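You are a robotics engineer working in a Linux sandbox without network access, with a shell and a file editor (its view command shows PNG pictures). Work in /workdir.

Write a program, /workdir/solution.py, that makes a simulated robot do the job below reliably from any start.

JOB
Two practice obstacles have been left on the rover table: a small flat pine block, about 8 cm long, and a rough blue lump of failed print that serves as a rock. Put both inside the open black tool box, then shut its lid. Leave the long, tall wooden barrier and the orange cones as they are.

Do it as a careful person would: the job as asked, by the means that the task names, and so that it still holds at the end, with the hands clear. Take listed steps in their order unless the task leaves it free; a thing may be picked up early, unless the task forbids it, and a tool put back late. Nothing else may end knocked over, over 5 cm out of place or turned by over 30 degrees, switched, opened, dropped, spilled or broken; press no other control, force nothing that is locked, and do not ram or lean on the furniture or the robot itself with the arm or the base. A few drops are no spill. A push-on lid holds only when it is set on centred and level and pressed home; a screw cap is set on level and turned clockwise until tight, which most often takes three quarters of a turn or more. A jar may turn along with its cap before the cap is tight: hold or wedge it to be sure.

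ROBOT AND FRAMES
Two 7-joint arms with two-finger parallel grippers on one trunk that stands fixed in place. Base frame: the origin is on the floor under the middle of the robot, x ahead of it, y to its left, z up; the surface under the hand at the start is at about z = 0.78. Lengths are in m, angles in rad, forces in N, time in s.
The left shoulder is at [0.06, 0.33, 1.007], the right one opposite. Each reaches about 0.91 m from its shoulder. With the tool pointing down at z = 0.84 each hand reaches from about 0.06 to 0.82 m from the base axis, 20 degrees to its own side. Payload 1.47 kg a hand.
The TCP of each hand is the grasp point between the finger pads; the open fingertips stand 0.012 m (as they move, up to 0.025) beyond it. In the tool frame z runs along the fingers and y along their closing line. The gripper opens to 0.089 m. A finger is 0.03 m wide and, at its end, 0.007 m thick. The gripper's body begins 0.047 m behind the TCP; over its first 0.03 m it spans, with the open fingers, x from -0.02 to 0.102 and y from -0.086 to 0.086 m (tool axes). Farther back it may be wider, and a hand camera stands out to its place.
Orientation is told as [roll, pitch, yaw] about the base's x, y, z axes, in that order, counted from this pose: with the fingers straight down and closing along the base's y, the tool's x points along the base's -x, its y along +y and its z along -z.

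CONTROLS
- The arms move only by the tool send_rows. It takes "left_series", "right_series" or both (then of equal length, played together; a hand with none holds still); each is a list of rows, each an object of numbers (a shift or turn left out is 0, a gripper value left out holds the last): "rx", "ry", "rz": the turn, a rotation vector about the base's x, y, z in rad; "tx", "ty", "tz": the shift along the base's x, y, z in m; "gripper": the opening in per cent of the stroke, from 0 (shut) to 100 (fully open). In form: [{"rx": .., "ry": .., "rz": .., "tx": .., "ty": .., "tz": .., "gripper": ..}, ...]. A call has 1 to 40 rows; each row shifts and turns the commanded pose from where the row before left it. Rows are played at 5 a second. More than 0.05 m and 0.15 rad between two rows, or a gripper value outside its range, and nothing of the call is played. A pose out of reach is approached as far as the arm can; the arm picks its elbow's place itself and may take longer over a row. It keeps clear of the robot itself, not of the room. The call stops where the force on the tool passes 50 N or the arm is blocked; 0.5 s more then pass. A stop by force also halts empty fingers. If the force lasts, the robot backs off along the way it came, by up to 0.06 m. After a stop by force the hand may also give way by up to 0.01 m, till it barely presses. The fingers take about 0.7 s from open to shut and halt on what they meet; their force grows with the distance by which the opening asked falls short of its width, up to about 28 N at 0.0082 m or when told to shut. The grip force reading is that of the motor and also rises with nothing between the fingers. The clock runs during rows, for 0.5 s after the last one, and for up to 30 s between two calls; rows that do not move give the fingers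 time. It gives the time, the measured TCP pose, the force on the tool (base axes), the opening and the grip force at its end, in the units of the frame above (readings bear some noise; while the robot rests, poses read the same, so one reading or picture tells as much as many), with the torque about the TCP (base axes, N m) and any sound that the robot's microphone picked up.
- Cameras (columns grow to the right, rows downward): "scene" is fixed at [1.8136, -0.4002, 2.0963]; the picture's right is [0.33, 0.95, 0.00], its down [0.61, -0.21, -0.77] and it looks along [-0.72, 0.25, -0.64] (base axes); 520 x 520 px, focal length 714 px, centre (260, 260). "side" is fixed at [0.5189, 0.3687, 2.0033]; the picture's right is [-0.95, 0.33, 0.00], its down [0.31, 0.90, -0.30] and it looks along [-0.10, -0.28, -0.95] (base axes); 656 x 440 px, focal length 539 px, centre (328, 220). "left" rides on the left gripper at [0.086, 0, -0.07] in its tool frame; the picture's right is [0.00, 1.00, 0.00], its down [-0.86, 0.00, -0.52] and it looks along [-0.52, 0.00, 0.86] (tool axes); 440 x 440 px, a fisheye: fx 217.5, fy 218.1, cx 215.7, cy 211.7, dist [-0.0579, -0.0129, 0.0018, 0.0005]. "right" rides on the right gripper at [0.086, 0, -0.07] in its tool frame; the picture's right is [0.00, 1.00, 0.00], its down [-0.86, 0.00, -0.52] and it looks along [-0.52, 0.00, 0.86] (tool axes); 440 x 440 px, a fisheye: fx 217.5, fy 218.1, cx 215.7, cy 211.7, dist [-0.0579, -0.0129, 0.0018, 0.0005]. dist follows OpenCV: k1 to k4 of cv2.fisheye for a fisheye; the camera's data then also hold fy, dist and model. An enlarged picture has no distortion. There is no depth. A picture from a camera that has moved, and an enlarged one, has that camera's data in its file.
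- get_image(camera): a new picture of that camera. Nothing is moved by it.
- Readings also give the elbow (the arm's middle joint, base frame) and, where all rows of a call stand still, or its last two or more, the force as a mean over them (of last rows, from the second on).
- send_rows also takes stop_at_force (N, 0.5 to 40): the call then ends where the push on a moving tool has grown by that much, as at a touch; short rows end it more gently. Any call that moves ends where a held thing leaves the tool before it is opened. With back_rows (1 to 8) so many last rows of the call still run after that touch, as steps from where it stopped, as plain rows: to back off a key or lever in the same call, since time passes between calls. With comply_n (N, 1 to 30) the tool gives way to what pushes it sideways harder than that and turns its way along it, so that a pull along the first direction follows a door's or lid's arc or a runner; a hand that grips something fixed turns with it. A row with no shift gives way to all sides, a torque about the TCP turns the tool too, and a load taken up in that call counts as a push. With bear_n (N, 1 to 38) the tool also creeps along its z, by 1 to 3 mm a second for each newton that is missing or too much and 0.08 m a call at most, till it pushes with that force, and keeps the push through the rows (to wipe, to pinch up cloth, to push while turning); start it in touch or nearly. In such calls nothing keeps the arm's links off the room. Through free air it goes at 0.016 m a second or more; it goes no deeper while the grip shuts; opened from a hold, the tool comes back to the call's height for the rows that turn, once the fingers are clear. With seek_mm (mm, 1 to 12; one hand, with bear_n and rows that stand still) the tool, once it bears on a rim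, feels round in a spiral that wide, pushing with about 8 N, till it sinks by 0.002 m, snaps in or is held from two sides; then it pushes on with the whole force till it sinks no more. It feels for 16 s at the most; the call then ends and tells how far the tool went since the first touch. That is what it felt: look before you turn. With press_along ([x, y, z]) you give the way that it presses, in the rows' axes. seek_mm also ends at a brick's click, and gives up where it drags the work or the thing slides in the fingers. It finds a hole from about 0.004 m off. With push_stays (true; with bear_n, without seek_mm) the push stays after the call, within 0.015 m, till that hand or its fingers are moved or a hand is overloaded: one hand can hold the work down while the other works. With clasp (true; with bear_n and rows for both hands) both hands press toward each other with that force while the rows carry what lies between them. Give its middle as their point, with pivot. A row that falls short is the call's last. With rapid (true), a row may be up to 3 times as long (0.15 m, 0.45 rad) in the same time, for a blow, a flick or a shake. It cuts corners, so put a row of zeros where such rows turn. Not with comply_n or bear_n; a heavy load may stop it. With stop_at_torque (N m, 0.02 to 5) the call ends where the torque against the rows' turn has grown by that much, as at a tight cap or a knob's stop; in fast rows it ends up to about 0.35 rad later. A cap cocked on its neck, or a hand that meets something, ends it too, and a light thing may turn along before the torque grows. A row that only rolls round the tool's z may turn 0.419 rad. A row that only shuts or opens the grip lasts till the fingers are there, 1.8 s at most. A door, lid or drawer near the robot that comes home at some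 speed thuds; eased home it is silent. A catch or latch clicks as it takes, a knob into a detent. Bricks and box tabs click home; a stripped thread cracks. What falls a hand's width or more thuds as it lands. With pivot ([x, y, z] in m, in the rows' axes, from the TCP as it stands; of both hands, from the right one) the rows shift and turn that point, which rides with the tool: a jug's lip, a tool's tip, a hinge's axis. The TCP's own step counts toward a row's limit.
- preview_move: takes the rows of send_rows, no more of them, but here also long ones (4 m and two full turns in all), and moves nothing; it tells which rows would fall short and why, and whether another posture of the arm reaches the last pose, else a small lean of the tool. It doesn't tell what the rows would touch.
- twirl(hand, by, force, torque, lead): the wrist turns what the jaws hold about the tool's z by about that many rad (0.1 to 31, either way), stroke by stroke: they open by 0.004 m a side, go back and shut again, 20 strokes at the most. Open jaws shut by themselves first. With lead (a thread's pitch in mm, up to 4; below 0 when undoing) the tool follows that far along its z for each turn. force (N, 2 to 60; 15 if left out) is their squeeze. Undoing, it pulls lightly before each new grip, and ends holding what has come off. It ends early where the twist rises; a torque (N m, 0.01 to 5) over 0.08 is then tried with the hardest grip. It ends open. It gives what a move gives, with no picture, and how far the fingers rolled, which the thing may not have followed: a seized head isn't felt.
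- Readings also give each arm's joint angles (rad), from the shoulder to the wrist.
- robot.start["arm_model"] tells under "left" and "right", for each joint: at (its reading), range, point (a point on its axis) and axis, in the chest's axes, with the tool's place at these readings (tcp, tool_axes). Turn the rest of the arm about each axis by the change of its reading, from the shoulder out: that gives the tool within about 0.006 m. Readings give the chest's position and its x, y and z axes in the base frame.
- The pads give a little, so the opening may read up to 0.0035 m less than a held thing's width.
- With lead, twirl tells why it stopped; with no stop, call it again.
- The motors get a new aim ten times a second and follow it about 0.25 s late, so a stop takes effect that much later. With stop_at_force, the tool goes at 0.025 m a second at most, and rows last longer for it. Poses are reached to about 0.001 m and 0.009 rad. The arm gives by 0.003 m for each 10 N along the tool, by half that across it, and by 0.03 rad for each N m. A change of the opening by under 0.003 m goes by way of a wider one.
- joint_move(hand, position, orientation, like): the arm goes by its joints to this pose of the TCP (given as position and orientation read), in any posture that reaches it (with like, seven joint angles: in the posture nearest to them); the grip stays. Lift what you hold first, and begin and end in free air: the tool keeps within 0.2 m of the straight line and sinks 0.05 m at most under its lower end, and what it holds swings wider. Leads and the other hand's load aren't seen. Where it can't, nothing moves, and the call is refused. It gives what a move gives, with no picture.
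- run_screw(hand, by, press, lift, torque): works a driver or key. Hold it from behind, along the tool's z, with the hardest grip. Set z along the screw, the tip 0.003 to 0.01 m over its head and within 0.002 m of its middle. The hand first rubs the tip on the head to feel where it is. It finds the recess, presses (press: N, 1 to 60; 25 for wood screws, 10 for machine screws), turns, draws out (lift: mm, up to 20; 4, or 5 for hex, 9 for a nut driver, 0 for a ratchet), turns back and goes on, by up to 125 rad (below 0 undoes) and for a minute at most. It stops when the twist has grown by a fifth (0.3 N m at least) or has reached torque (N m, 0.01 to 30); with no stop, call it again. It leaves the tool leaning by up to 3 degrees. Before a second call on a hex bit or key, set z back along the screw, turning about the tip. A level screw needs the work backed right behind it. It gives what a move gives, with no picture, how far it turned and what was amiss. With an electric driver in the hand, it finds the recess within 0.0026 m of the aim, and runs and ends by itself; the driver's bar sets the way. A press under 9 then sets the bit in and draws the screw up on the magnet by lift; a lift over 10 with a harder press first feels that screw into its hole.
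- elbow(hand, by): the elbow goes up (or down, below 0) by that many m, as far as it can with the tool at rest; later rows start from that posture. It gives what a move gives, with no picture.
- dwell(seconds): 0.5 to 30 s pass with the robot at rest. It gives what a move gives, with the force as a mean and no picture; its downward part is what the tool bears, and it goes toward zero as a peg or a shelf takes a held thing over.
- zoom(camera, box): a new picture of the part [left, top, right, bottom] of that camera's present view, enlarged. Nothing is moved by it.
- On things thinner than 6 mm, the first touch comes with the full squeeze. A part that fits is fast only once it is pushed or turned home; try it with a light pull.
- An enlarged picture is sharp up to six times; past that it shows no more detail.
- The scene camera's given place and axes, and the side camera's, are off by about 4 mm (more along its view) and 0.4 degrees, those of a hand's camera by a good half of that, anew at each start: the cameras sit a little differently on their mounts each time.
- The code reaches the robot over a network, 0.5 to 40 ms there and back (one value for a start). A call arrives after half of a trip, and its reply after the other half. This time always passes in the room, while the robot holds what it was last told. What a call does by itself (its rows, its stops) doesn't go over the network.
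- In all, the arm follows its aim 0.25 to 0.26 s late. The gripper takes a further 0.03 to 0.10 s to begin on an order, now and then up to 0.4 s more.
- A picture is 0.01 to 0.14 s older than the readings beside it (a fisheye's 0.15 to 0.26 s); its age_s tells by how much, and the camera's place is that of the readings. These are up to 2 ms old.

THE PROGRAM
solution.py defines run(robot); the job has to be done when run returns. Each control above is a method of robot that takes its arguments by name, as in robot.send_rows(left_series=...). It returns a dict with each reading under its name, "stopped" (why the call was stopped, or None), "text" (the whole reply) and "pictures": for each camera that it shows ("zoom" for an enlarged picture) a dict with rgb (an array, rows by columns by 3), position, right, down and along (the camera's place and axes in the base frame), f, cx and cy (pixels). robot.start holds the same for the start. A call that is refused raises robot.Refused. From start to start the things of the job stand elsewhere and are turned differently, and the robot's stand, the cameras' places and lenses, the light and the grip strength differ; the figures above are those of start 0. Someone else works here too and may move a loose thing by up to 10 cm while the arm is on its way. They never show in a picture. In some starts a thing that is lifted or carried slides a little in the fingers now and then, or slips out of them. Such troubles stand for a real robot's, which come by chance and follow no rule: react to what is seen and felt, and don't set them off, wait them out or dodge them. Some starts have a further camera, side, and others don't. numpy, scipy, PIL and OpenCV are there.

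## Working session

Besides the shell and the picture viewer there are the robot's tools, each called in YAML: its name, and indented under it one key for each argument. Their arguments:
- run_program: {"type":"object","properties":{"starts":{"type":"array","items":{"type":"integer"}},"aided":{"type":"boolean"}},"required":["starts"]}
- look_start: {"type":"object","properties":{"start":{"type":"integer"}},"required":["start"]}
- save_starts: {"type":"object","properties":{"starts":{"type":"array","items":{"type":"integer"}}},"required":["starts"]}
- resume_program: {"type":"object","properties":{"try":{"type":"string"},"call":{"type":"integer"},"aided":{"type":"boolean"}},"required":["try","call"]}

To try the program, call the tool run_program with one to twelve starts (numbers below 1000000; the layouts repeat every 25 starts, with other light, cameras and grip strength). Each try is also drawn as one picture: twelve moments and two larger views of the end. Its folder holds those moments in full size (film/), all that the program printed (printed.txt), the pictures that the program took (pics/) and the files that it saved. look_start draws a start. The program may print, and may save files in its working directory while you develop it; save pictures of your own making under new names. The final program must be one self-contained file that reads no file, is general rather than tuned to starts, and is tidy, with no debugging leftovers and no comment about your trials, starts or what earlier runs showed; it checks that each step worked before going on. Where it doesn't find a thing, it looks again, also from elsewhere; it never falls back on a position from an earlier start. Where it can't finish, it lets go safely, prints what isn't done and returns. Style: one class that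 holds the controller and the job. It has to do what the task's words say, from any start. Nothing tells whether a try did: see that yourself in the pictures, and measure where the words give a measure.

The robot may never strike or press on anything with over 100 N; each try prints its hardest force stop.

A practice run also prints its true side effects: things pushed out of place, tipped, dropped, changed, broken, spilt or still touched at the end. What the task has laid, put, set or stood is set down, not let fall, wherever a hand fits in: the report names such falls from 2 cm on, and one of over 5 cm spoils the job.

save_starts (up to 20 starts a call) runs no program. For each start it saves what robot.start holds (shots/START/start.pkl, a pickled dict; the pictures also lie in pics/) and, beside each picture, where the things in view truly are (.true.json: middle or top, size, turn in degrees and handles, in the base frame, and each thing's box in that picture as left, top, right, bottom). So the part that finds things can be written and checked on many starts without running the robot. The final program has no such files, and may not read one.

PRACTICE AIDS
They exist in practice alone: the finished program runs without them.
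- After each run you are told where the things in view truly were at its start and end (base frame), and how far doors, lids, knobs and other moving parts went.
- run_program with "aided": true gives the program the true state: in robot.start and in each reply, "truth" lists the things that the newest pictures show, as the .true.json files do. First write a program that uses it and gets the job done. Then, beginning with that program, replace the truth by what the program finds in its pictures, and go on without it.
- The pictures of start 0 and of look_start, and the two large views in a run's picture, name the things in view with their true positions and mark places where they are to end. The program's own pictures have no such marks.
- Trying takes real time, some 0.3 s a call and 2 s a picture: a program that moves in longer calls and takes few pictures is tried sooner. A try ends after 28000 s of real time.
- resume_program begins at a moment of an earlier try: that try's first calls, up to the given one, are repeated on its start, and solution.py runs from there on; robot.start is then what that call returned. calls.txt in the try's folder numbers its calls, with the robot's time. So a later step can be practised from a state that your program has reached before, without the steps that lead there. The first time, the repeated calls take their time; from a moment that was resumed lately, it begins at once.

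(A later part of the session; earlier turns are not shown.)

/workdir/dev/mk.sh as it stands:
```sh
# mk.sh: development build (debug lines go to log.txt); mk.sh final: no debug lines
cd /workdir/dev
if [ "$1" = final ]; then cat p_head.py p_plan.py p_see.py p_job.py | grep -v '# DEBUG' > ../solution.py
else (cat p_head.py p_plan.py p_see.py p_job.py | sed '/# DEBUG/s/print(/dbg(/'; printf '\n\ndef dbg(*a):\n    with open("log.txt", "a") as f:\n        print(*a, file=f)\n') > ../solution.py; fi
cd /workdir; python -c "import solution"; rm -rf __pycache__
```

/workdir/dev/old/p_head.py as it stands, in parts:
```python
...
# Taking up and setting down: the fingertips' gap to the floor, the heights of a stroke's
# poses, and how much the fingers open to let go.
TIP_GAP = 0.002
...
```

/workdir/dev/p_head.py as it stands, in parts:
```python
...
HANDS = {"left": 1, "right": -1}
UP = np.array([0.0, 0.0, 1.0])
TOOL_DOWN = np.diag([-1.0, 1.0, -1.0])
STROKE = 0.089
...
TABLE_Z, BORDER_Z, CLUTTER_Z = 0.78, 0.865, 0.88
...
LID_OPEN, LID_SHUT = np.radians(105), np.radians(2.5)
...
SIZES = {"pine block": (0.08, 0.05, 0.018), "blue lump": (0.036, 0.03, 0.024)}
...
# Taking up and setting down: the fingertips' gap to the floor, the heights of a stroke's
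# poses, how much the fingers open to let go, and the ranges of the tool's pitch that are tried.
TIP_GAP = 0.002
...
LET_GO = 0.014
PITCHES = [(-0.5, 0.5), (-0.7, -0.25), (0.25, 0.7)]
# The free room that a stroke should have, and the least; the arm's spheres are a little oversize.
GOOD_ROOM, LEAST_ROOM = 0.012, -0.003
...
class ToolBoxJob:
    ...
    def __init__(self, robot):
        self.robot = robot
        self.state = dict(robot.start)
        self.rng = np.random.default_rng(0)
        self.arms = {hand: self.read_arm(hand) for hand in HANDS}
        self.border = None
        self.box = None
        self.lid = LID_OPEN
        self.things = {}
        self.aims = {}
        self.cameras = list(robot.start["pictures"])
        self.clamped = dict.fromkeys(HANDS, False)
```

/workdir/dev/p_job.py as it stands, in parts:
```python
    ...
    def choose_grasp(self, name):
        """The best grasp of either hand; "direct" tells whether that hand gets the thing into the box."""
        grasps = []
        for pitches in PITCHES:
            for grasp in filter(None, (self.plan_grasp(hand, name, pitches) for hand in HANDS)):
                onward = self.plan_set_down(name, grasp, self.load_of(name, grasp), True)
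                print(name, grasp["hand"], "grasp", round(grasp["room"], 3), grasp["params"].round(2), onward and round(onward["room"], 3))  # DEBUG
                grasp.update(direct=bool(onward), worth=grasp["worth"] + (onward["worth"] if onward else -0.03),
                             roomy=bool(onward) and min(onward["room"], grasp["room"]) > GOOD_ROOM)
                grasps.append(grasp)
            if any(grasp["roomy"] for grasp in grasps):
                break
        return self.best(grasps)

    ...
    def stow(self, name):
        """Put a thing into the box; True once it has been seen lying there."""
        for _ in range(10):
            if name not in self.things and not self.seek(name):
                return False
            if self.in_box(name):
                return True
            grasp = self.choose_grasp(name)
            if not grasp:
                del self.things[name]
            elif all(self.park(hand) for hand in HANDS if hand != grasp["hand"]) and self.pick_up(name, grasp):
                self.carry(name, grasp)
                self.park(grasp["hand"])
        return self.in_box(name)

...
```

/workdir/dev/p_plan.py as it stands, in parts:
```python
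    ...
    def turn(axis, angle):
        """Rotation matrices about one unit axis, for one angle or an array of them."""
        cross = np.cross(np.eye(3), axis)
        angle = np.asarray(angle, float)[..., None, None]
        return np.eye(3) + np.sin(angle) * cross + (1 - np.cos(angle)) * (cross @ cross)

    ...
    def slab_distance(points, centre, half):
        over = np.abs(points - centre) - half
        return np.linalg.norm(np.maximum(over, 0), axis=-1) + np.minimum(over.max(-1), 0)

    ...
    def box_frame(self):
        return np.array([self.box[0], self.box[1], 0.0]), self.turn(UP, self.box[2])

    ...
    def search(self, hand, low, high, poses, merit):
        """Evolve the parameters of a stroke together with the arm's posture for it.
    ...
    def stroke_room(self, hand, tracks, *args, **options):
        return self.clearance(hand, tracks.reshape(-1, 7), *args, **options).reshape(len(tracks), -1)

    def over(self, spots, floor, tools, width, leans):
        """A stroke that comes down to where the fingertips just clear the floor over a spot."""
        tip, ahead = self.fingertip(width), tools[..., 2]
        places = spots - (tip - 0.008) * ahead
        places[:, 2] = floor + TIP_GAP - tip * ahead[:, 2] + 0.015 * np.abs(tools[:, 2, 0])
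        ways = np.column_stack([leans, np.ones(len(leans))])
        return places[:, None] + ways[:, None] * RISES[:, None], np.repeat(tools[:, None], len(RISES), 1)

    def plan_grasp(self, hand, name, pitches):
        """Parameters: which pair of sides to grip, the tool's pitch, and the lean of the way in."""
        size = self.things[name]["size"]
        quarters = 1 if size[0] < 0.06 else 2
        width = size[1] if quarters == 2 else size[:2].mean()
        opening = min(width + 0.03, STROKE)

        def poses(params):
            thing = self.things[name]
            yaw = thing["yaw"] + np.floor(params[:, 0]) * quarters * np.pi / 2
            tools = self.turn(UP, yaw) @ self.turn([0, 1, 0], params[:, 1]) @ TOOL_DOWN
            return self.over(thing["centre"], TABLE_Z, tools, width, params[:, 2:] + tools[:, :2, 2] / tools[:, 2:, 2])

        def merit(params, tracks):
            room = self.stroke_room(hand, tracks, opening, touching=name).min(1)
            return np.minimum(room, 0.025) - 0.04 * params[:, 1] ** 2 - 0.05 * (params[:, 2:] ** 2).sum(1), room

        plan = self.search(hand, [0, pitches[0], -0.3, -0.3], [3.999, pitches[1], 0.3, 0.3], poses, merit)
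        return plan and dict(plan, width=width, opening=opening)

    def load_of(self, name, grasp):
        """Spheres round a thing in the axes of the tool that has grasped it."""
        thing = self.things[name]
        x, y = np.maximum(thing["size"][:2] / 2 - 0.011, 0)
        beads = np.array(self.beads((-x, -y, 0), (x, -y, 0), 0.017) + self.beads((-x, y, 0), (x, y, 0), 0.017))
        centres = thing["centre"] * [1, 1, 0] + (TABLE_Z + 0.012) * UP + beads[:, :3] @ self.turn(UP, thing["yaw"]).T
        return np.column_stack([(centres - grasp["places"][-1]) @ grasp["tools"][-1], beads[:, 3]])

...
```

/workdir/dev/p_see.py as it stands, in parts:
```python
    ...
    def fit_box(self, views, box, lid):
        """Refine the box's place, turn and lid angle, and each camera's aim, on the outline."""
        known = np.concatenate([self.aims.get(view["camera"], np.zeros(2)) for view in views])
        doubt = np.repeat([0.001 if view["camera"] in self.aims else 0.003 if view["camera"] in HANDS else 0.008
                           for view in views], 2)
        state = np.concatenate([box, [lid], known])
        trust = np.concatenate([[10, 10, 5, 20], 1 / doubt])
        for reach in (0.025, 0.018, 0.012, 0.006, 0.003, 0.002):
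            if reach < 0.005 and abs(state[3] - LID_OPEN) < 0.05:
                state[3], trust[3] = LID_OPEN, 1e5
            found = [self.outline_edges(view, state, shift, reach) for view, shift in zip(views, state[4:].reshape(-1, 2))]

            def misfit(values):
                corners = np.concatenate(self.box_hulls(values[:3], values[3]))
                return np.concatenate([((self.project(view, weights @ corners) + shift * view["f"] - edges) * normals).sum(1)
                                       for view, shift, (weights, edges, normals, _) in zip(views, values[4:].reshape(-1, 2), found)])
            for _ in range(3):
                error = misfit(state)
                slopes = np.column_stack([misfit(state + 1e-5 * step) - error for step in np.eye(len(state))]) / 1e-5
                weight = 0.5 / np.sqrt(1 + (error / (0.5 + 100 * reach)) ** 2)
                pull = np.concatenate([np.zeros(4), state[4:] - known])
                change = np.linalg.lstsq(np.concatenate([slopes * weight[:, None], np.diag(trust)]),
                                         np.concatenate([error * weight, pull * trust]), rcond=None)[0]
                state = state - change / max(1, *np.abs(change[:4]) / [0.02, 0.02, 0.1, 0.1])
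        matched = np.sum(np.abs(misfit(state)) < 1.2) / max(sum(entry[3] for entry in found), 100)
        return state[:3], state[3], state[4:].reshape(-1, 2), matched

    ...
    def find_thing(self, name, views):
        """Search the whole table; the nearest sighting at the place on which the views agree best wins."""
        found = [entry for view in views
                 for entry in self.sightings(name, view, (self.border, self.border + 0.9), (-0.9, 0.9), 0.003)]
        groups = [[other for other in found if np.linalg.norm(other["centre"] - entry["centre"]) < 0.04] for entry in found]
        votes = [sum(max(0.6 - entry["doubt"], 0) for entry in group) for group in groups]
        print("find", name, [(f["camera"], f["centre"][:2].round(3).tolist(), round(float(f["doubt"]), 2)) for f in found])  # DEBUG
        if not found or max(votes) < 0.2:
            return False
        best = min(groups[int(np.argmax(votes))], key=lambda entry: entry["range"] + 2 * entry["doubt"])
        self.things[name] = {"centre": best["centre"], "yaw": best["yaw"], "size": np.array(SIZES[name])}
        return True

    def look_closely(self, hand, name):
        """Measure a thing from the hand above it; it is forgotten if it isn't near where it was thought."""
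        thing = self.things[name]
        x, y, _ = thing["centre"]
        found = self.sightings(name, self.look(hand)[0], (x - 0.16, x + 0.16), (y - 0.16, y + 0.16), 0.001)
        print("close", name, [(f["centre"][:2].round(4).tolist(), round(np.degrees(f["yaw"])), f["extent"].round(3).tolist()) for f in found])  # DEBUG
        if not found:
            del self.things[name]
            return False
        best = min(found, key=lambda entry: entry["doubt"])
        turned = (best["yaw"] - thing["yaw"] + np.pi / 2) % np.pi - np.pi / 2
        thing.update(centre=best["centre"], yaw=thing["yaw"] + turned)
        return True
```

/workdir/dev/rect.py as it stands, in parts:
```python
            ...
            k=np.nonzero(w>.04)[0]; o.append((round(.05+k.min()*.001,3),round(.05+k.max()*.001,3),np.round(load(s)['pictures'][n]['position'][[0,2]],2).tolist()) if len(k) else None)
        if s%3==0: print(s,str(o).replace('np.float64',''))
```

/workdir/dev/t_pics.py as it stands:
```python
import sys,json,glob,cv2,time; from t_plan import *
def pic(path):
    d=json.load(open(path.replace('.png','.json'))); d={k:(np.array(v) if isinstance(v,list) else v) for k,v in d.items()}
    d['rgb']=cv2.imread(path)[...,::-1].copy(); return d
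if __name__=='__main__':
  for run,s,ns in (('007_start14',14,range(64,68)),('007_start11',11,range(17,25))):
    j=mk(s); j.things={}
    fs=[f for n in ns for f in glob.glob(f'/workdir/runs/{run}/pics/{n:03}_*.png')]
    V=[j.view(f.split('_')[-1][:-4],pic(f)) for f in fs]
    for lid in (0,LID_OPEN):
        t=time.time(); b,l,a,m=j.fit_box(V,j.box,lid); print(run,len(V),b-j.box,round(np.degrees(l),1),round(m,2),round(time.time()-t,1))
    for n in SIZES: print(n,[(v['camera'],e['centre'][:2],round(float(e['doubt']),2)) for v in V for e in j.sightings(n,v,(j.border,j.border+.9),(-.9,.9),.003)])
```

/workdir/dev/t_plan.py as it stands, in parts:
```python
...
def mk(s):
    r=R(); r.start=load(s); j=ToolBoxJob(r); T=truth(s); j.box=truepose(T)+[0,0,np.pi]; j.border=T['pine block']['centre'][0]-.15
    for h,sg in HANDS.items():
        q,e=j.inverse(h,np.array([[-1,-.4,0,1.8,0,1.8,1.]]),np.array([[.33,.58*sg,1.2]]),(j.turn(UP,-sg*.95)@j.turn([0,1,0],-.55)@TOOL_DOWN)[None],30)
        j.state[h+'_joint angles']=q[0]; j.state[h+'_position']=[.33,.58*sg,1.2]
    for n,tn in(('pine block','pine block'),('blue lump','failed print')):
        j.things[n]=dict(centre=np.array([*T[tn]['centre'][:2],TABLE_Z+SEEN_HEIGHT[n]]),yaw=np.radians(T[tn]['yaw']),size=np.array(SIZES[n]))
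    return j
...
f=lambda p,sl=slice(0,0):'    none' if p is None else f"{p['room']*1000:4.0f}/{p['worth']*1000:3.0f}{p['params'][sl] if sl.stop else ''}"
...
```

```bash
cd /workdir/dev; python - <<'EOF'
s=open('p_see.py').read()
s=s.replace('''[0.02, 0.02, 0.1, 0.1])
''','''[0.02, 0.02, 0.1, 0.1])
                state[3] = np.clip(state[3], -0.02, LID_OPEN + 0.1)
''')
s=s.replace('''        votes = [sum(max(0.6 - entry["doubt"], 0) for entry in group) for group in groups]
''','''        votes = [sum(max(0.6 - other["doubt"], 0) for other in group)
                 * 0.4 ** sum(np.linalg.norm(place - entry["centre"]) < 0.04 for place in self.misses[name])
                 for entry, group in zip(found, groups)]
''')
s=s.replace('''    def look_closely(self''','''    def dismiss(self, name):
        """Forget where a thing was thought to be, and trust sightings at that place less."""
        self.misses[name].append(self.things.pop(name)["centre"])

    def look_closely(self''')
s=s.replace('''            del self.things[name]
            return False
        best = min(found''','''            self.dismiss(name)
            return False
        best = min(found''').replace("it is forgotten if it isn't near where it was thought","False if it isn't near where it was thought to be")
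open('p_see.py','w').write(s)
j=open('p_job.py').read()
j=j.replace('''            if not grasp:
                del self.things[name]''','''            if not grasp:
                self.dismiss(name)''')
j=j.replace('''        for pitches in PITCHES:
            for grasp in filter(None, (self.plan_grasp(hand, name, pitches) for hand in HANDS)):''','''        for style in GRASP_STYLES:
            for grasp in filter(None, (self.plan_grasp(hand, name, *style) for hand in HANDS)):''')
open('p_job.py','w').write(j)
h=open('p_head.py').read()
h=h.replace('''        self.things = {}
''','''        self.things = {}
        self.misses = {name: [] for name in SIZES}
''')
h=h.replace('''# poses, how much the fingers open to let go, and the ranges of the tool's pitch that are tried.''','''# poses, and how much the fingers open to let go.''')
h=h.replace('''PITCHES = [(-0.5, 0.5), (-0.7, -0.25), (0.25, 0.7)]
''','''# Ways to grasp, in the order in which they are tried: the range of the tool's pitch,
# the side of the thing that lies between the fingers (0: its length), and the fingers' play.
GRASP_STYLES = [((-0.5, 0.5), 1, 0.04), ((-0.5, 0.5), 0, 0.04),
                ((-0.9, 0), 1, 0.018), ((0, 0.9), 1, 0.018), ((-0.9, 0.9), 0, 0.018)]
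''')
open('p_head.py','w').write(h)
p=open('p_plan.py').read()
a=p.index('    def plan_grasp'); b=p.index('    def load_of')
p=p[:a]+'''    def plan_grasp(self, hand, name, pitches, side, play):
        """Parameters: the camera's end of the thing, the tool's pitch, and the lean of the way in."""
        width = self.things[name]["size"][side]
        opening = min(width + play, STROKE)

        def poses(params):
            thing = self.things[name]
            yaw = thing["yaw"] + np.pi * (params[:, 0] > 0) + (1 - side) * np.pi / 2
            tools = self.turn(UP, yaw) @ self.turn([0, 1, 0], params[:, 1]) @ TOOL_DOWN
            return self.over(thing["centre"], TABLE_Z, tools, width, params[:, 2:] + tools[:, :2, 2] / tools[:, 2:, 2])

        def merit(params, tracks):
            room = self.stroke_room(hand, tracks, opening, touching=name).min(1)
            awkward = 0.04 * params[:, 1] ** 2 + 0.05 * (params[:, 2:] ** 2).sum(1) + max(0.025 + width - opening, 0)
            return np.minimum(room, 0.025) - awkward, room

        plan = self.search(hand, [-1, pitches[0], -0.3, -0.3], [1, pitches[1], 0.3, 0.3], poses, merit)
        return plan and dict(plan, width=width, opening=opening)

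'''+p[b:]
open('p_plan.py','w').write(p)
EOF
python t_pics.py | grep start; sh mk.sh
cat > t_drop.py <<'EOF'
# how often is a thing that lies near the box or the border graspable?
from t_plan import *
rng=np.random.default_rng(int(sys.argv[1]))
for k in range(int(sys.argv[2])):
    s=int(rng.integers(20)); j=mk(s); n=list(SIZES)[k%2]; th=j.things[n]; del j.things[list(SIZES)[1-k%2]]
    o,ax=j.box_frame()
    while True:
        c=np.r_[rng.uniform(j.border,.85),rng.uniform(-.45,.5),th['centre'][2]]; yaw=rng.uniform(0,np.pi)
        cs=c+np.array([[a,b,0] for a in(-.5,0,.5) for b in(-.5,0,.5)])*th['size']@j.turn(UP,yaw).T
        d=j.slab_distance(((cs-o)@ax)[:,:2],0,[.195,.098]).min(); e=cs[:,0].min()-j.border
        if d>0 and e>0 and min(d,e*2)<.1 and c[0]<j.box[0]+.05: break
    th.update(centre=c,yaw=yaw); t=time.time(); g=j.choose_grasp(n)
    print(s,n[:4],c[:2],'local',((c-o)@ax)[:2],'gap box %.0f border %.0f'%(d*1000,e*1000),g and (g['hand'],'D' if g['direct'] else 'R',f(g,slice(1,2)),float(g['width'])),round(time.time()-t),flush=True)
EOF
export OMP_NUM_THREADS=1 OPENBLAS_NUM_THREADS=1
timeout 560 python t_drop.py 1 30 > /tmp/a.txt 2>&1 & timeout 560 python t_drop.py 2 30 > /tmp/b.txt 2>&1; wait; cat /tmp/a.txt /tmp/b.txt
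```

```text
007_start14 4 [ 0. -0. -0.] 2.7 0.49 0.3
007_start14 4 [ 0. -0. -0.] 105.0 0.81 0.3
007_start11 4 [0. 0. 0.] 12.1 0.52 0.2
007_start11 4 [0.   0.   0.01] 105.0 0.84 0.3
9 pine [0.46 0.07] local [-0.18 -0.17] gap box 23 border 228 ('left', 'D', '   8/ -2[-0.73]', 0.05) 17
10 blue [ 0.71 -0.16] local [-0.11 -0.17] gap box 48 border 503 ('right', 'D', '  10/  3[-0.72]', 0.03) 12
19 pine [ 0.7  -0.18] local [-0.13 -0.19] gap box 47 border 431 ('right', 'D', '  11/ 20[-0.5]', 0.05) 8
2 blue [0.53 0.4 ] local [-0.25 -0.04] gap box 29 border 275 ('left', 'D', '  15/ 34[-0.35]', 0.03) 4
11 pine [0.39 0.28] local [ 0.23 -0.15] gap box 36 border 103 ('right', 'D', '  13/ 25[-0.45]', 0.05) 5
11 blue [0.3  0.15] local [ 0.36 -0.06] gap box 140 border 44 ('left', 'D', '  25/ 46[-0.16]', 0.036) 9
0 pine [0.63 0.32] local [-0.25  0.11] gap box 22 border 345 ('left', 'D', '  24/ 41[-0.24]', 0.05) 4
14 blue [ 0.55 -0.26] local [ 0.31 -0.14] gap box 95 border 341 ('right', 'D', '  27/ 46[0.]', 0.03) 5
1 pine [0.69 0.21] local [-0.11 -0.2 ] gap box 64 border 457 ('left', 'R', '  22/-37[-0.56]', 0.08) 14
4 blue [ 0.44 -0.05] local [0.26 0.09] gap box 42 border 226 ('right', 'D', '  17/ 33[-0.5]', 0.03) 6
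11 pine [ 0.46 -0.02] local [0.28 0.16] gap box 65 border 184 ('left', 'D', '  36/ 46[-0.]', 0.05) 6
9 blue [ 0.26 -0.26] local [-0.06 -0.53] gap box 415 border 49 ('left', 'D', '  25/ 43[-0.44]', 0.03) 6
3 pine [0.7 0.3] local [-0.26 -0.07] gap box 19 border 465 ('left', 'D', '  20/  3[0.48]', 0.05) 19
6 blue [ 0.71 -0.17] local [0.08 0.19] gap box 71 border 495 ('right', 'D', '  30/ 50[0.]', 0.03) 4
15 pine [ 0.56 -0.16] local [-0.24 -0.12] gap box 12 border 282 ('right', 'D', '  21/ 30[-0.5]', 0.05) 6
10 blue [ 0.44 -0.09] local [-0.31  0.02] gap box 92 border 236 ('left', 'D', '  33/ 51[-0.]', 0.03) 7
0 pine [0.61 0.32] local [-0.26  0.1 ] gap box 25 border 331 ('left', 'D', '  25/ 41[-0.28]', 0.05) 4
0 blue [0.29 0.46] local [-0.59 -0.04] gap box 370 border 29 ('left', 'D', '  25/ 49[0.26]', 0.036) 7
10 pine [0.54 0.13] local [-0.12  0.17] gap box 34 border 307 ('left', 'D', '  25/ 19[-0.24]', 0.08) 8
15 blue [0.3  0.25] local [-0.3   0.36] gap box 259 border 38 ('left', 'D', '  25/ 46[0.26]', 0.036) 10
1 pine [ 0.24 -0.24] local [ 0.53 -0.12] gap box 288 border 19 ('right', 'D', '  27/  8[-0.4]', 0.08) 9
12 blue [0.3  0.47] local [-0.37  0.66] gap box 563 border 33 ('left', 'D', '  17/ 29[-0.42]', 0.03) 3
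15 pine [ 0.32 -0.08] local [-0.42  0.05] gap box 180 border 39 ('right', 'D', '  14/ 27[-0.42]', 0.05) 6
6 blue [0.61 0.14] local [ 0.13 -0.12] gap box 10 border 398 None 16
12 pine [ 0.66 -0.29] local [-0.12 -0.15] gap box 24 border 381 ('right', 'D', '  -2/-30[-0.76]', 0.08) 13
16 blue [0.23 0.47] local [-0.57  0.03] gap box 355 border 22 ('left', 'D', '  11/ 32[0.4]', 0.036) 15
19 pine [0.58 0.14] local [-0.07  0.15] gap box 14 border 296 ('right', 'D', '  19/  8[-0.42]', 0.08) 8
18 blue [ 0.24 -0.19] local [0.43 0.06] gap box 222 border 34 ('right', 'D', '  25/ 46[0.28]', 0.036) 8
6 pine [0.53 0.01] local [ 0.22 -0.01] gap box 1 border 315 ('right', 'D', '   5/  5[0.18]', 0.08) 20
16 blue [ 0.61 -0.09] local [ 0.05 -0.2 ] gap box 83 border 395 ('left', 'D', '  19/ 18[-0.64]', 0.036) 20
16 pine [ 0.63 -0.05] local [ 0.05 -0.15] gap box 15 border 403 ('right', 'R', '  -2/-74[-0.76]', 0.08) 14
5 blue [ 0.26 -0.35] local [0.47 0.19] gap box 269 border 47 ('left', 'D', '  25/ 44[-0.16]', 0.03) 5
8 pine [0.65 0.36] local [-0.33 -0.01] gap box 90 border 375 ('left', 'D', '  42/ 44[0.]', 0.05) 3
17 blue [ 0.65 -0.13] local [-0.06  0.22] gap box 96 border 441 ('right', 'D', '  44/ 51[0.]', 0.03) 5
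1 pine [ 0.26 -0.41] local [0.62 0.02] gap box 403 border 23 ('right', 'D', '  12/ 25[0.49]', 0.05) 6
4 blue [ 0.26 -0.02] local [0.45 0.1 ] gap box 233 border 50 ('right', 'D', '  25/ 48[-0.11]', 0.036) 9
12 pine [ 0.31 -0.4 ] local [-0.49 -0.2 ] gap box 263 border 26 ('right', 'D', '  26/ 45[0.28]', 0.05) 3
12 blue [ 0.51 -0.15] local [-0.25  0.02] gap box 36 border 252 ('right', 'D', '  25/ 44[-0.4]', 0.03) 5
14 pine [ 0.23 -0.27] local [ 0.42 -0.43] gap box 367 border 12 ('right', 'D', '  21/  0[0.54]', 0.08) 17
7 blue [ 0.26 -0.45] local [-0.27 -0.5 ] gap box 394 border 48 ('right', 'D', '  26/ 48[0.32]', 0.03) 3
16 pine [0.43 0.21] local [-0.27 -0.06] gap box 28 border 192 ('left', 'D', '  22/ 29[-0.39]', 0.05) 6
13 blue [0.5  0.11] local [ 0.02 -0.21] gap box 89 border 289 ('right', 'D', '   9/ 18[-0.5]', 0.036) 19
7 pine [0.45 0.09] local [-0.27  0.07] gap box 26 border 215 ('right', 'D', '  25/ 42[-0.25]', 0.05) 6
13 blue [0.23 0.34] local [-0.1  -0.54] gap box 421 border 24 ('right', 'D', '  23/ 41[-0.24]', 0.03) 6
15 pine [0.72 0.24] local [0.08 0.17] gap box 26 border 436 ('left', 'D', '  19/ 35[0.5]', 0.05) 4
0 blue [0.29 0.26] local [-0.43 -0.18] gap box 229 border 27 ('left', 'D', '  25/ 47[0.29]', 0.03) 6
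14 pine [0.22 0.14] local [ 0.04 -0.58] gap box 449 border 4 ('right', 'D', '  11/  5[0.16]', 0.08) 21
13 blue [ 0.62 -0.24] local [0.31 0.02] gap box 100 border 405 ('right', 'D', '  30/ 50[0.]', 0.03) 6
13 pine [ 0.49 -0.19] local [ 0.3  -0.11] gap box 66 border 267 ('right', 'D', '  37/ 45[-0.]', 0.05) 5
12 blue [ 0.69 -0.28] local [-0.09 -0.14] gap box 18 border 428 None 12
6 pine [ 0.78 -0.16] local [0.  0.2] gap box 62 border 546 ('right', 'D', '   5/ 25[-0.08]', 0.05) 7
1 blue [ 0.24 -0.15] local [ 0.48 -0.19] gap box 280 border 23 ('right', 'D', '   6/ 22[-0.37]', 0.036) 16
10 pine [ 0.5  -0.23] local [-0.33 -0.12] gap box 91 border 258 ('right', 'D', '  42/ 45[-0.02]', 0.05) 6
2 blue [0.61 0.42] local [-0.24  0.03] gap box 21 border 347 ('left', 'D', '   4/ 23[-0.3]', 0.036) 18
11 pine [0.64 0.07] local [0.08 0.14] gap box 4 border 359 None 14
9 blue [0.49 0.24] local [-0.28 -0.04] gap box 65 border 282 ('left', 'D', '  25/ 51[-0.03]', 0.03) 4
13 pine [0.28 0.32] local [-0.1  -0.49] gap box 354 border 41 ('right', 'D', '  26/ 45[-0.]', 0.05) 5
12 blue [0.31 0.38] local [-0.37  0.57] gap box 479 border 46 ('left', 'D', '  27/ 48[0.31]', 0.036) 6
16 pine [0.28 0.13] local [-0.34 -0.22] gap box 144 border 39 ('left', 'D', '  32/ 42[-0.14]', 0.05) 6
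15 blue [0.62 0.16] local [-0.05  0.14] gap box 25 border 355 ('left', 'D', '  24/ 40[-0.47]', 0.03) 3
```

run_program:
  starts: [14,11,1,2,8,19,12,7]

```text
start 14: the program ran to its end; ended at 292 s after 161 calls; force stops 0; side effects: none; picture: runs/008_start14/film.png
truly, at the start (base frame, m): pine block middle [0.34, -0.25, 0.789], turned 180.0 degrees; tool box top [0.781, -0.021, 0.784], turned 70.0 degrees; failed print middle [0.479, 0.237, 0.792], turned 28.0 degrees; tool box lid middle [0.617, 0.038, 0.997], turned to 105.0 degrees (shut 0.0, open 105.0)
truly, at the end (base frame, m): tool box lid middle [0.782, -0.023, 0.947], turned to -0.0 degrees (shut 0.0, open 105.0); rover power switch middle [0.342, 0.704, 0.836], turned to -12.0 degrees (shut -12.0, open 12.0); rover go button middle [0.4, 0.695, 0.838], slid to -0.0 (shut 0.0, open 0.003); rover right wheel middle [0.307, 0.71, 0.812], turned to 0.0 degrees (shut 0.0, open 360.0); rover mode dial middle [0.375, 0.785, 0.844], turned to 0.0 degrees (shut 0.0, open 60.0); rover middle [0.375, 0.739, 0.807], turned 0.0 degrees; rover left wheel middle [0.443, 0.71, 0.812], turned to 0.0 degrees (shut 0.0, open 360.0); marker cone middle [0.37, -0.75, 0.824], turned -95.0 degrees
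truly, parts that move: tool box lid turns from 0 (shut) to 105 (open) degrees: 105 at the start, 0 to 105 on the way, -0 at the end; rover power switch turns from -12 (shut) to 12 (open) degrees: -12 at the start, -12 to -12 on the way, -12 at the end; rover go button slides from 0 (shut) to 3 (open) mm: -0 at the start, -0 to -0 on the way, -0 at the end; rover right wheel turns from 0 (shut) to 360 (open) degrees: 0 at the start, 0 to 0 on the way, 0 at the end; rover mode dial turns from 0 (shut) to 60 (open) degrees: 0 at the start, 0 to 0 on the way, 0 at the end; rover left wheel turns from 0 (shut) to 360 (open) degrees: 0 at the start, 0 to 0 on the way, 0 at the end
Refused: it found no way there; nothing moved
Done: both things are in the tool box and its lid is shut.

start 11: the program ran to its end; ended at 313 s after 168 calls; force stops 0; side effects: none; picture: runs/008_start11/film.png
truly, at the start (base frame, m): pine block middle [0.39, -0.15, 0.789], turned 180.0 degrees; tool box top [0.659, 0.23, 0.784], turned 22.0 degrees; failed print middle [0.367, 0.274, 0.792], turned 106.0 degrees; tool box lid middle [0.594, 0.392, 0.997], turned to 105.0 degrees (shut 0.0, open 105.0)
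truly, at the end (base frame, m): tool box lid middle [0.661, 0.228, 0.947], turned to -0.0 degrees (shut 0.0, open 105.0); marker cone middle [0.42, -0.65, 0.824], turned -95.0 degrees; rover power switch middle [0.392, 0.804, 0.836], turned to -12.0 degrees (shut -12.0, open 12.0); rover go button middle [0.45, 0.795, 0.838], slid to -0.0 (shut 0.0, open 0.003)
truly, parts that move: tool box lid turns from 0 (shut) to 105 (open) degrees: 105 at the start, -0 to 105 on the way, -0 at the end; rover power switch turns from -12 (shut) to 12 (open) degrees: -12 at the start, -12 to -12 on the way, -12 at the end; rover go button slides from 0 (shut) to 3 (open) mm: -0 at the start, -0 to -0 on the way, -0 at the end; rover left wheel turns from 0 (shut) to 360 (open) degrees: 0 at the start, 0 to 0 on the way, 0 at the end; rover mode dial turns from 0 (shut) to 60 (open) degrees: 0 at the start, 0 to 0 on the way, 0 at the end; rover right wheel turns from 0 (shut) to 360 (open) degrees: 0 at the start, 0 to 0 on the way, 0 at the end
Done: both things are in the tool box and its lid is shut.

start 1: the program ran to its end; ended at 201 s after 125 calls; force stops 0; side effects: none; picture: runs/008_start1/film.png
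truly, at the start (base frame, m): pine block middle [0.34, -0.25, 0.789], turned -180.0 degrees; tool box top [0.732, -0.008, 0.784], turned 39.0 degrees; failed print middle [0.385, 0.202, 0.792], turned -77.0 degrees; tool box lid middle [0.623, 0.129, 0.997], turned to 105.0 degrees (shut 0.0, open 105.0)
truly, at the end (base frame, m): tool box lid middle [0.732, -0.008, 0.947], turned to -0.0 degrees (shut 0.0, open 105.0); rover power switch middle [0.342, 0.704, 0.836], turned to -12.0 degrees (shut -12.0, open 12.0); rover go button middle [0.4, 0.695, 0.838], slid to -0.0 (shut 0.0, open 0.003); rover right wheel middle [0.307, 0.71, 0.812], turned to 0.0 degrees (shut 0.0, open 360.0); rover mode dial middle [0.375, 0.785, 0.844], turned to 0.0 degrees (shut 0.0, open 60.0); rover middle [0.375, 0.739, 0.807], turned 0.0 degrees; rover left wheel middle [0.443, 0.71, 0.812], turned to 0.0 degrees (shut 0.0, open 360.0); marker cone middle [0.37, -0.75, 0.824], turned -95.0 degrees
truly, parts that move: tool box lid turns from 0 (shut) to 105 (open) degrees: 105 at the start, -0 to 105 on the way, -0 at the end; rover power switch turns from -12 (shut) to 12 (open) degrees: -12 at the start, -12 to -12 on the way, -12 at the end; rover go button slides from 0 (shut) to 3 (open) mm: -0 at the start, -0 to -0 on the way, -0 at the end; rover right wheel turns from 0 (shut) to 360 (open) degrees: 0 at the start, 0 to 0 on the way, 0 at the end; rover mode dial turns from 0 (shut) to 60 (open) degrees: 0 at the start, 0 to 0 on the way, 0 at the end; rover left wheel turns from 0 (shut) to 360 (open) degrees: 0 at the start, 0 to 0 on the way, 0 at the end
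Done: both things are in the tool box and its lid is shut.

start 2: the program ran to its end; ended at 247 s after 143 calls; force stops 0; side effects: none; picture: runs/008_start2/film.png
truly, at the start (base frame, m): pine block middle [0.39, -0.15, 0.789], turned 180.0 degrees; tool box top [0.666, 0.186, 0.784], turned 112.0 degrees; failed print middle [0.28, 0.247, 0.792], turned 156.0 degrees; tool box lid middle [0.504, 0.121, 0.997], turned to 105.0 degrees (shut 0.0, open 105.0)
truly, at the end (base frame, m): tool box lid middle [0.668, 0.186, 0.947], turned to -0.0 degrees (shut 0.0, open 105.0); marker cone middle [0.42, -0.65, 0.824], turned -95.0 degrees; rover power switch middle [0.392, 0.804, 0.836], turned to -12.0 degrees (shut -12.0, open 12.0); rover go button middle [0.45, 0.795, 0.838], slid to -0.0 (shut 0.0, open 0.003)
truly, parts that move: tool box lid turns from 0 (shut) to 105 (open) degrees: 105 at the start, 0 to 105 on the way, -0 at the end; rover power switch turns from -12 (shut) to 12 (open) degrees: -12 at the start, -12 to -12 on the way, -12 at the end; rover go button slides from 0 (shut) to 3 (open) mm: -0 at the start, -0 to -0 on the way, -0 at the end; rover left wheel turns from 0 (shut) to 360 (open) degrees: 0 at the start, 0 to 0 on the way, 0 at the end; rover right wheel turns from 0 (shut) to 360 (open) degrees: 0 at the start, 0 to 0 on the way, 0 at the end; rover mode dial turns from 0 (shut) to 60 (open) degrees: 0 at the start, 0 to 0 on the way, 0 at the end
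Done: both things are in the tool box and its lid is shut.

start 8: the program ran to its end; ended at 451 s after 280 calls; force stops 0; side effects: none; picture: runs/008_start8/film.png
truly, at the start (base frame, m): pine block middle [0.39, -0.25, 0.789], turned 180.0 degrees; tool box top [0.751, 0.042, 0.784], turned 105.0 degrees; failed print middle [0.271, 0.303, 0.792], turned -175.0 degrees; tool box lid middle [0.583, -0.005, 0.997], turned to 105.0 degrees (shut 0.0, open 105.0)
truly, at the end (base frame, m): tool box lid middle [0.757, 0.019, 0.947], turned to -0.0 degrees (shut 0.0, open 105.0); rover power switch middle [0.392, 0.704, 0.836], turned to -12.0 degrees (shut -12.0, open 12.0); rover go button middle [0.45, 0.695, 0.838], slid to -0.0 (shut 0.0, open 0.003); rover right wheel middle [0.357, 0.71, 0.812], turned to 0.0 degrees (shut 0.0, open 360.0); rover mode dial middle [0.425, 0.785, 0.844], turned to 0.0 degrees (shut 0.0, open 60.0); rover middle [0.425, 0.739, 0.807], turned 0.0 degrees; marker cone middle [0.42, -0.75, 0.824], turned -95.0 degrees; rover left wheel middle [0.493, 0.71, 0.812], turned to 0.0 degrees (shut 0.0, open 360.0)
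truly, parts that move: tool box lid turns from 0 (shut) to 105 (open) degrees: 105 at the start, -0 to 105 on the way, -0 at the end; rover power switch turns from -12 (shut) to 12 (open) degrees: -12 at the start, -12 to -12 on the way, -12 at the end; rover go button slides from 0 (shut) to 3 (open) mm: -0 at the start, -0 to -0 on the way, -0 at the end; rover right wheel turns from 0 (shut) to 360 (open) degrees: 0 at the start, 0 to 0 on the way, 0 at the end; rover mode dial turns from 0 (shut) to 60 (open) degrees: 0 at the start, 0 to 0 on the way, 0 at the end; rover left wheel turns from 0 (shut) to 360 (open) degrees: 0 at the start, 0 to 0 on the way, 0 at the end
Refused: it found no way there; nothing moved
Done: both things are in the tool box and its lid is shut.

start 19: the program ran to its end; ended at 237 s after 147 calls; force stops 0; side effects: none; picture: runs/008_start19/film.png
truly, at the start (base frame, m): pine block middle [0.39, -0.25, 0.789], turned -180.0 degrees; tool box top [0.718, 0.047, 0.784], turned -151.0 degrees; failed print middle [0.453, 0.115, 0.792], turned 3.0 degrees; tool box lid middle [0.803, -0.106, 0.997], turned to 105.0 degrees (shut 0.0, open 105.0)
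truly, at the end (base frame, m): tool box lid middle [0.72, 0.044, 0.947], turned to -0.0 degrees (shut 0.0, open 105.0); rover power switch middle [0.392, 0.704, 0.836], turned to -12.0 degrees (shut -12.0, open 12.0); rover go button middle [0.45, 0.695, 0.838], slid to -0.0 (shut 0.0, open 0.003); rover right wheel middle [0.357, 0.71, 0.812], turned to 0.0 degrees (shut 0.0, open 360.0); rover mode dial middle [0.425, 0.785, 0.844], turned to 0.0 degrees (shut 0.0, open 60.0); rover middle [0.425, 0.739, 0.807], turned 0.0 degrees; marker cone middle [0.42, -0.75, 0.824], turned -95.0 degrees; rover left wheel middle [0.493, 0.71, 0.812], turned to 0.0 degrees (shut 0.0, open 360.0)
truly, parts that move: tool box lid turns from 0 (shut) to 105 (open) degrees: 105 at the start, -0 to 105 on the way, -0 at the end; rover power switch turns from -12 (shut) to 12 (open) degrees: -12 at the start, -12 to -12 on the way, -12 at the end; rover go button slides from 0 (shut) to 3 (open) mm: -0 at the start, -0 to -0 on the way, -0 at the end; rover right wheel turns from 0 (shut) to 360 (open) degrees: 0 at the start, 0 to 0 on the way, 0 at the end; rover mode dial turns from 0 (shut) to 60 (open) degrees: 0 at the start, 0 to 0 on the way, 0 at the end; rover left wheel turns from 0 (shut) to 360 (open) degrees: 0 at the start, 0 to 0 on the way, 0 at the end
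Refused: it found no way there; nothing moved
Done: both things are in the tool box and its lid is shut.

start 12: the program ran to its end; ended at 203 s after 124 calls; force stops 0; side effects: none; picture: runs/008_start12/film.png
truly, at the start (base frame, m): pine block middle [0.39, -0.25, 0.789], turned 180.0 degrees; tool box top [0.761, -0.127, 0.784], turned -171.0 degrees; failed print middle [0.473, 0.311, 0.792], turned -168.0 degrees; tool box lid middle [0.788, -0.3, 0.997], turned to 105.0 degrees (shut 0.0, open 105.0)
truly, at the end (base frame, m): tool box lid middle [0.76, -0.13, 0.947], turned to -0.0 degrees (shut 0.0, open 105.0); rover power switch middle [0.392, 0.704, 0.836], turned to -12.0 degrees (shut -12.0, open 12.0); rover go button middle [0.45, 0.695, 0.838], slid to -0.0 (shut 0.0, open 0.003); rover right wheel middle [0.357, 0.71, 0.812], turned to 0.0 degrees (shut 0.0, open 360.0); rover mode dial middle [0.425, 0.785, 0.844], turned to 0.0 degrees (shut 0.0, open 60.0); rover middle [0.425, 0.739, 0.807], turned 0.0 degrees; marker cone middle [0.42, -0.75, 0.824], turned -95.0 degrees; rover left wheel middle [0.493, 0.71, 0.812], turned to 0.0 degrees (shut 0.0, open 360.0)
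truly, parts that move: tool box lid turns from 0 (shut) to 105 (open) degrees: 105 at the start, -0 to 105 on the way, -0 at the end; rover power switch turns from -12 (shut) to 12 (open) degrees: -12 at the start, -12 to -12 on the way, -12 at the end; rover go button slides from 0 (shut) to 3 (open) mm: -0 at the start, -0 to -0 on the way, -0 at the end; rover right wheel turns from 0 (shut) to 360 (open) degrees: 0 at the start, 0 to 0 on the way, 0 at the end; rover mode dial turns from 0 (shut) to 60 (open) degrees: 0 at the start, 0 to 0 on the way, 0 at the end; rover left wheel turns from 0 (shut) to 360 (open) degrees: 0 at the start, 0 to 0 on the way, 0 at the end
Done: both things are in the tool box and its lid is shut.

start 7: the program ran to its end; ended at 195 s after 127 calls; force stops 0; side effects: none; picture: runs/008_start7/film.png
truly, at the start (base frame, m): pine block middle [0.34, -0.2, 0.789], turned 180.0 degrees; tool box top [0.677, -0.059, 0.784], turned 161.0 degrees; failed print middle [0.256, 0.287, 0.792], turned 36.0 degrees; tool box lid middle [0.619, -0.224, 0.997], turned to 105.0 degrees (shut 0.0, open 105.0)
truly, at the end (base frame, m): tool box lid middle [0.677, -0.063, 0.947], turned to -0.0 degrees (shut 0.0, open 105.0); rover power switch middle [0.342, 0.754, 0.836], turned to -12.0 degrees (shut -12.0, open 12.0); rover go button middle [0.4, 0.745, 0.838], slid to -0.0 (shut 0.0, open 0.003); marker cone middle [0.37, -0.7, 0.824], turned -95.0 degrees; rover right wheel middle [0.307, 0.76, 0.812], turned to 0.0 degrees (shut 0.0, open 360.0); rover mode dial middle [0.375, 0.835, 0.844], turned to 0.0 degrees (shut 0.0, open 60.0); rover middle [0.375, 0.789, 0.807], turned 0.0 degrees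; rover left wheel middle [0.443, 0.76, 0.812], turned to 0.0 degrees (shut 0.0, open 360.0)
truly, parts that move: tool box lid turns from 0 (shut) to 105 (open) degrees: 105 at the start, -0 to 105 on the way, -0 at the end; rover power switch turns from -12 (shut) to 12 (open) degrees: -12 at the start, -12 to -12 on the way, -12 at the end; rover go button slides from 0 (shut) to 3 (open) mm: -0 at the start, -0 to -0 on the way, -0 at the end; rover right wheel turns from 0 (shut) to 360 (open) degrees: 0 at the start, 0 to 0 on the way, 0 at the end; rover mode dial turns from 0 (shut) to 60 (open) degrees: 0 at the start, 0 to 0 on the way, 0 at the end; rover left wheel turns from 0 (shut) to 360 (open) degrees: 0 at the start, 0 to 0 on the way, 0 at the end
Done: both things are in the tool box and its lid is shut.
```

```bash
cd /workdir/runs; grep -v -e '^  off' -e '^find' 008_start8/log.txt | sed 's/the force on the tool changed.*pose now/TOUCH/; s/np.float64//g; s/array//g' | cut -c1-150
```

```text
box [0.7521 0.0379 4.981 ] 105.0 [0.81]
route 3.2 left 1 [-1.01 -0.18 -0.08  1.62  0.5   1.92  1.23]
route 12.4 right 1 [-1.01 -0.17 -0.08  1.62  0.51  1.92  1.23]
box [0.7522 0.0378 4.9804] 105.0 [0.48, 0.78, 0.78]
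pine block left grasp 0.042 [ 0.98  0.   -0.    0.  ] 0.022
pine block right grasp 0.043 [ 0.09 -0.12 -0.   -0.  ] None
route 30.7 left 3 [ 1.05  0.81  0.    0.84 -0.    1.49  1.06]
close pine block [([0.3875, -0.2505], 0, [0.079, 0.052])]
  adjust 0.0045 room 0.0417 0.0417 miss [0.]
close pine block [([0.387, -0.251], 0, [0.077, 0.052])]
  adjust 0.0005 room 0.0417 0.0417 miss [0.]
at grasp [-0.0001 -0.0005 -0.0017]
width 0.05 [-0.2, 0.8, 0.2]
  ! 55.0 send_rows stopped in row 12 (left hand): the held thing left the tool; the commanded pose is now the measured one None 0.0 0.089
lifted 56.9 0.0 [-0.3, -0.2, -0.7]
route 56.9 left 3 [-1.01 -0.18 -0.08  1.62  0.5   1.92  1.23]
box [0.7525 0.0373 4.9784] 105.0 [0.43, 0.8, 0.8]
pine block left grasp 0.039 [-0.37 -0.   -0.    0.  ] 0.021
pine block right grasp 0.043 [ 0.08 -0.1  -0.    0.01] None
route 74.2 left 2 [ 1.04  0.73  0.01  0.97 -0.01  1.44 -2.01]
close pine block [([0.3887, -0.2425], 3, [0.081, 0.053])]
  adjust 0.0018 room 0.0391 0.0373 miss [0.]
close pine block [([0.3881, -0.2426], 3, [0.078, 0.052])]
  adjust 0.0006 room 0.0391 0.0367 miss [0.]
at grasp [-0.0007  0.0007 -0.0013]
width 0.0501 [0.3, 0.3, -0.2]
  ! 100.5 send_rows stopped in row 17 (left hand): the held thing left the tool; the commanded pose is now the measured one thud 0.0 0.089
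lifted 100.5 0.0 [0.2, -0.3, 0.2]
route 100.5 left 2 [-1.01 -0.18 -0.08  1.62  0.5   1.92  1.23]
box [0.7526 0.0371 4.9785] 105.0 [0.43, 0.8, 0.8]
pine block left grasp 0.042 [ 0.46 -0.    0.    0.  ] 0.022
pine block right grasp 0.043 [ 0.03 -0.11 -0.01 -0.  ] None
route 118.3 left 3 [ 1.05  0.73 -0.    0.97  0.    1.44  1.13]
close pine block [([0.3833, -0.243], 2, [0.079, 0.051])]
  adjust 0.0058 room 0.0417 0.0417 miss [0.]
close pine block [([0.3838, -0.2429], 3, [0.077, 0.052])]
  adjust 0.0005 room 0.0417 0.0417 miss [0.]
at grasp [-0.0005 -0.0015 -0.0025]
width 0.0501 [-0.8, -0.4, -1.0]
  ! 144.1 send_rows stopped in row 9 (left hand): the held thing left the tool; the commanded pose is now the measured one None 0.0 0.089
lifted 146.6 0.0 [-0.4, 0.8, -0.4]
route 146.6 left 3 [-1.01 -0.18 -0.08  1.62  0.5   1.92  1.23]
box [0.7528 0.037  4.9783] 105.0 [0.43, 0.79, 0.79]
pine block left grasp 0.042 [ 1.  0. -0. -0.] 0.022
pine block right grasp 0.043 [ 0.33 -0.12  0.   -0.01] None
route 165.4 left 3 [ 1.05  0.73  0.01  0.97 -0.01  1.44  1.06]
close pine block [([0.3825, -0.2455], 0, [0.079, 0.051])]
  adjust 0.005 room 0.0417 0.0417 miss [0.]
close pine block [([0.383, -0.2455], 0, [0.075, 0.051])]
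  adjust 0.0005 room 0.0417 0.0417 miss [0.]
at grasp [ 0.0004 -0.0019 -0.0017]
width 0.0499 [0.5, -0.5, -1.2]
lifted 189.1 0.0499 [-1.2, 0.3, -1.0]
set ((0.021), ([-0.09,  0.01, -3.7 , -0.1 ,  0.02, -0.17,  0.07]))
route 189.1 left 3 [-0.14  1.06  1.13  0.74 -0.91  1.58 -1.34]
  ! 197.2 joint_move stopped (left hand): the held thing left the tool; the commanded pose is now the measured one thud 0.0001 0.089
route 198.7 left 1 [-1.01 -0.18 -0.08  1.62  0.5   1.92  1.23]
box [0.7528 0.0369 4.9783] 105.0 [0.42, 0.79, 0.79]
pine block left grasp 0.038 [-0.43  0.   -0.   -0.  ] 0.021
route 212.2 left 1 [ 0.03  0.26 -0.    1.69  0.    1.19  2.12]
close pine block [([0.6097, 0.3145], -61, [0.08, 0.052])]
  adjust 0.0012 room 0.0381 0.0389 miss [0.]
close pine block [([0.6098, 0.3149], -61, [0.078, 0.052])]
  adjust 0.0005 room 0.0381 0.0393 miss [0.]
at grasp [-0.0023 -0.0005  0.0002]
width 0.0501 [-0.9, 0.0, 0.5]
lifted 233.4 0.0501 [0.1, 0.4, -1.3]
set ((0.02), ([-0.09,  0.  , -3.71, -0.1 ,  0.08, -0.29,  0.07]))
route 233.4 left 2 [-0.23  0.94  0.98  0.9  -0.68  1.47 -1.4 ]
box [0.7536 0.0376 4.9773] 105.0 [0.37, 0.76, 0.76]
  adjust 0.0009 room 0.0199 0.0196 miss [0.]
  ! 252.0 send_rows stopped in row 8 (left hand): TOUCH li None 0.0501 0.089
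at floor [-0.0006  0.0053  0.0153] [-0.1, 0.0, 0.5] 0.0501
close pine block [([0.7346, 0.1276], 72, [0.084, 0.053])]
route 257.6 left 1 [-1.01 -0.18 -0.08  1.62  0.5   1.92  1.23]
blue lump left grasp 0.017 [-0.17  0.42 -0.01  0.  ] 0.015
blue lump right grasp 0.015 [ 0.02 -0.18 -0.06 -0.06] None
route 270.4 left 1 [ 1.82 -1.33 -1.09  2.14 -0.72  2.05 -2.06]
close blue lump [([0.2706, 0.3018], 6, [0.036, 0.03])]
  adjust 0.0093 room 0.0165 0.0095 miss [0.]
blue lump left grasp 0.009 [-0.24  0.4  -0.    0.01] 0.013
blue lump left grasp 0.01 [ 0.08 -0.3   0.02  0.03] 0.02
blue lump left grasp 0.009 [-0.93  0.35 -0.04 -0.01] 0.018
route 298.7 left 1 [ 1.76 -1.36 -1.07  2.17 -0.72  2.04 -1.98]
close blue lump [([0.2709, 0.302], 6, [0.035, 0.029])]
  adjust 0.0003 room 0.0094 0.0097 miss [0.]
close blue lump [([0.2702, 0.3025], 5, [0.035, 0.03])]
  adjust 0.0011 room 0.0094 0.0097 miss [0.]
at grasp [ 0.0025 -0.0021 -0.0001]
width 0.0299 [-0.5, 0.0, 0.3]
lifted 316.6 0.0299 [0.0, 0.7, -0.5]
set ((0.023), ([-0.  , -0.  ,  2.68, -0.15,  0.02, -0.15, -0.19]))
route 316.6 left 4 [-0.34  1.2   1.51  1.02 -0.92  1.38 -1.11]
box [0.7534 0.0373 4.9796] 105.0 [0.39, 0.72, 0.72]
  adjust 0.0003 room 0.0229 0.0229 miss [0.]
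  ! 340.5 send_rows stopped in row 14 (left hand): TOUCH l None 0.0299 0.089
at floor [-0.0002  0.0003  0.0022] [0.1, -0.2, 0.2] 0.0299
close blue lump [([0.7523, 0.0388], 79, [0.037, 0.033])]
route 346.9 left 2 [-1.01 -0.18 -0.08  1.62  0.5   1.92  1.23]
box [0.7534 0.0371 4.9783] 105.0 [0.42, 0.79, 0.79]
lid left 0.029 [-0.03  0.46 -0.17 -0.13  0.16]
route 362.3 left 4 [ 0.82  0.26  0.27  2.4  -2.01  1.56  1.07]
box [0.7588 0.0146 5.0921] 105.0 [0.38, 0.82, 0.82]
route 371.9 left 5 [ 0.82  0.26  0.27  2.4  -2.01  1.56  1.07]
box [0.7589 0.0146 5.0923] 105.0 [0.44, 0.83, 0.83]
route 379.4 left 4 [ 0.82  0.26  0.27  2.4  -2.01  1.56  1.07]
box [0.7592 0.0146 5.0922] 105.0 [0.39, 0.72, 0.72]
  adjust 0.0529 room 0.0294 0.0295 miss [0.0493]
route 391.6 left 4 [-1.01 -0.18 -0.08  1.62  0.5   1.92  1.23]
box [0.759  0.0144 5.0924] 105.0 [0.38, 0.76, 0.76]
lid left 0.028 [-0.02  0.88 -0.23 -0.12  0.15]
route 411.5 left 4 [ 1.33  0.42 -0.22  2.15 -1.85  1.45  1.01]
box [0.7596 0.0146 5.092 ] 105.0 [0.34, 0.7, 0.7]
  adjust 0.0006 room 0.0285 0.0285 miss [0.]
at handle [ 0.0003  0.0005 -0.0006] [-0.3, -0.9, 0.9]
handle 0.0224 [0.0, 0.3, 2.3] [-0.06, 0.06, -0.02]
2 0.022 [-1.4, -2.7, -1.3] [-0.17, 0.16, 0.08]
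6 0.022 [0.5, -1.7, -0.4] [-0.24, 0.35, 0.06]
10 0.0223 [0.1, 2.5, 0.9] [0.03, 0.35, 0.31]
  ! 438.6 send_rows  click 0.0223 0.089
14 0.0223 [-1.3, 3.8, 0.9] [-0.05, 0.08, 0.07]
box [0.7604 0.0142 5.0878] -1.1 [0.76, 0.26, 0.26]
route 442.9 left 1 [-1.01 -0.18 -0.08  1.62  0.5   1.92  1.23]
box [0.7597 0.0141 5.089 ] -0.5 [0.85, 0.29, 0.85]
```

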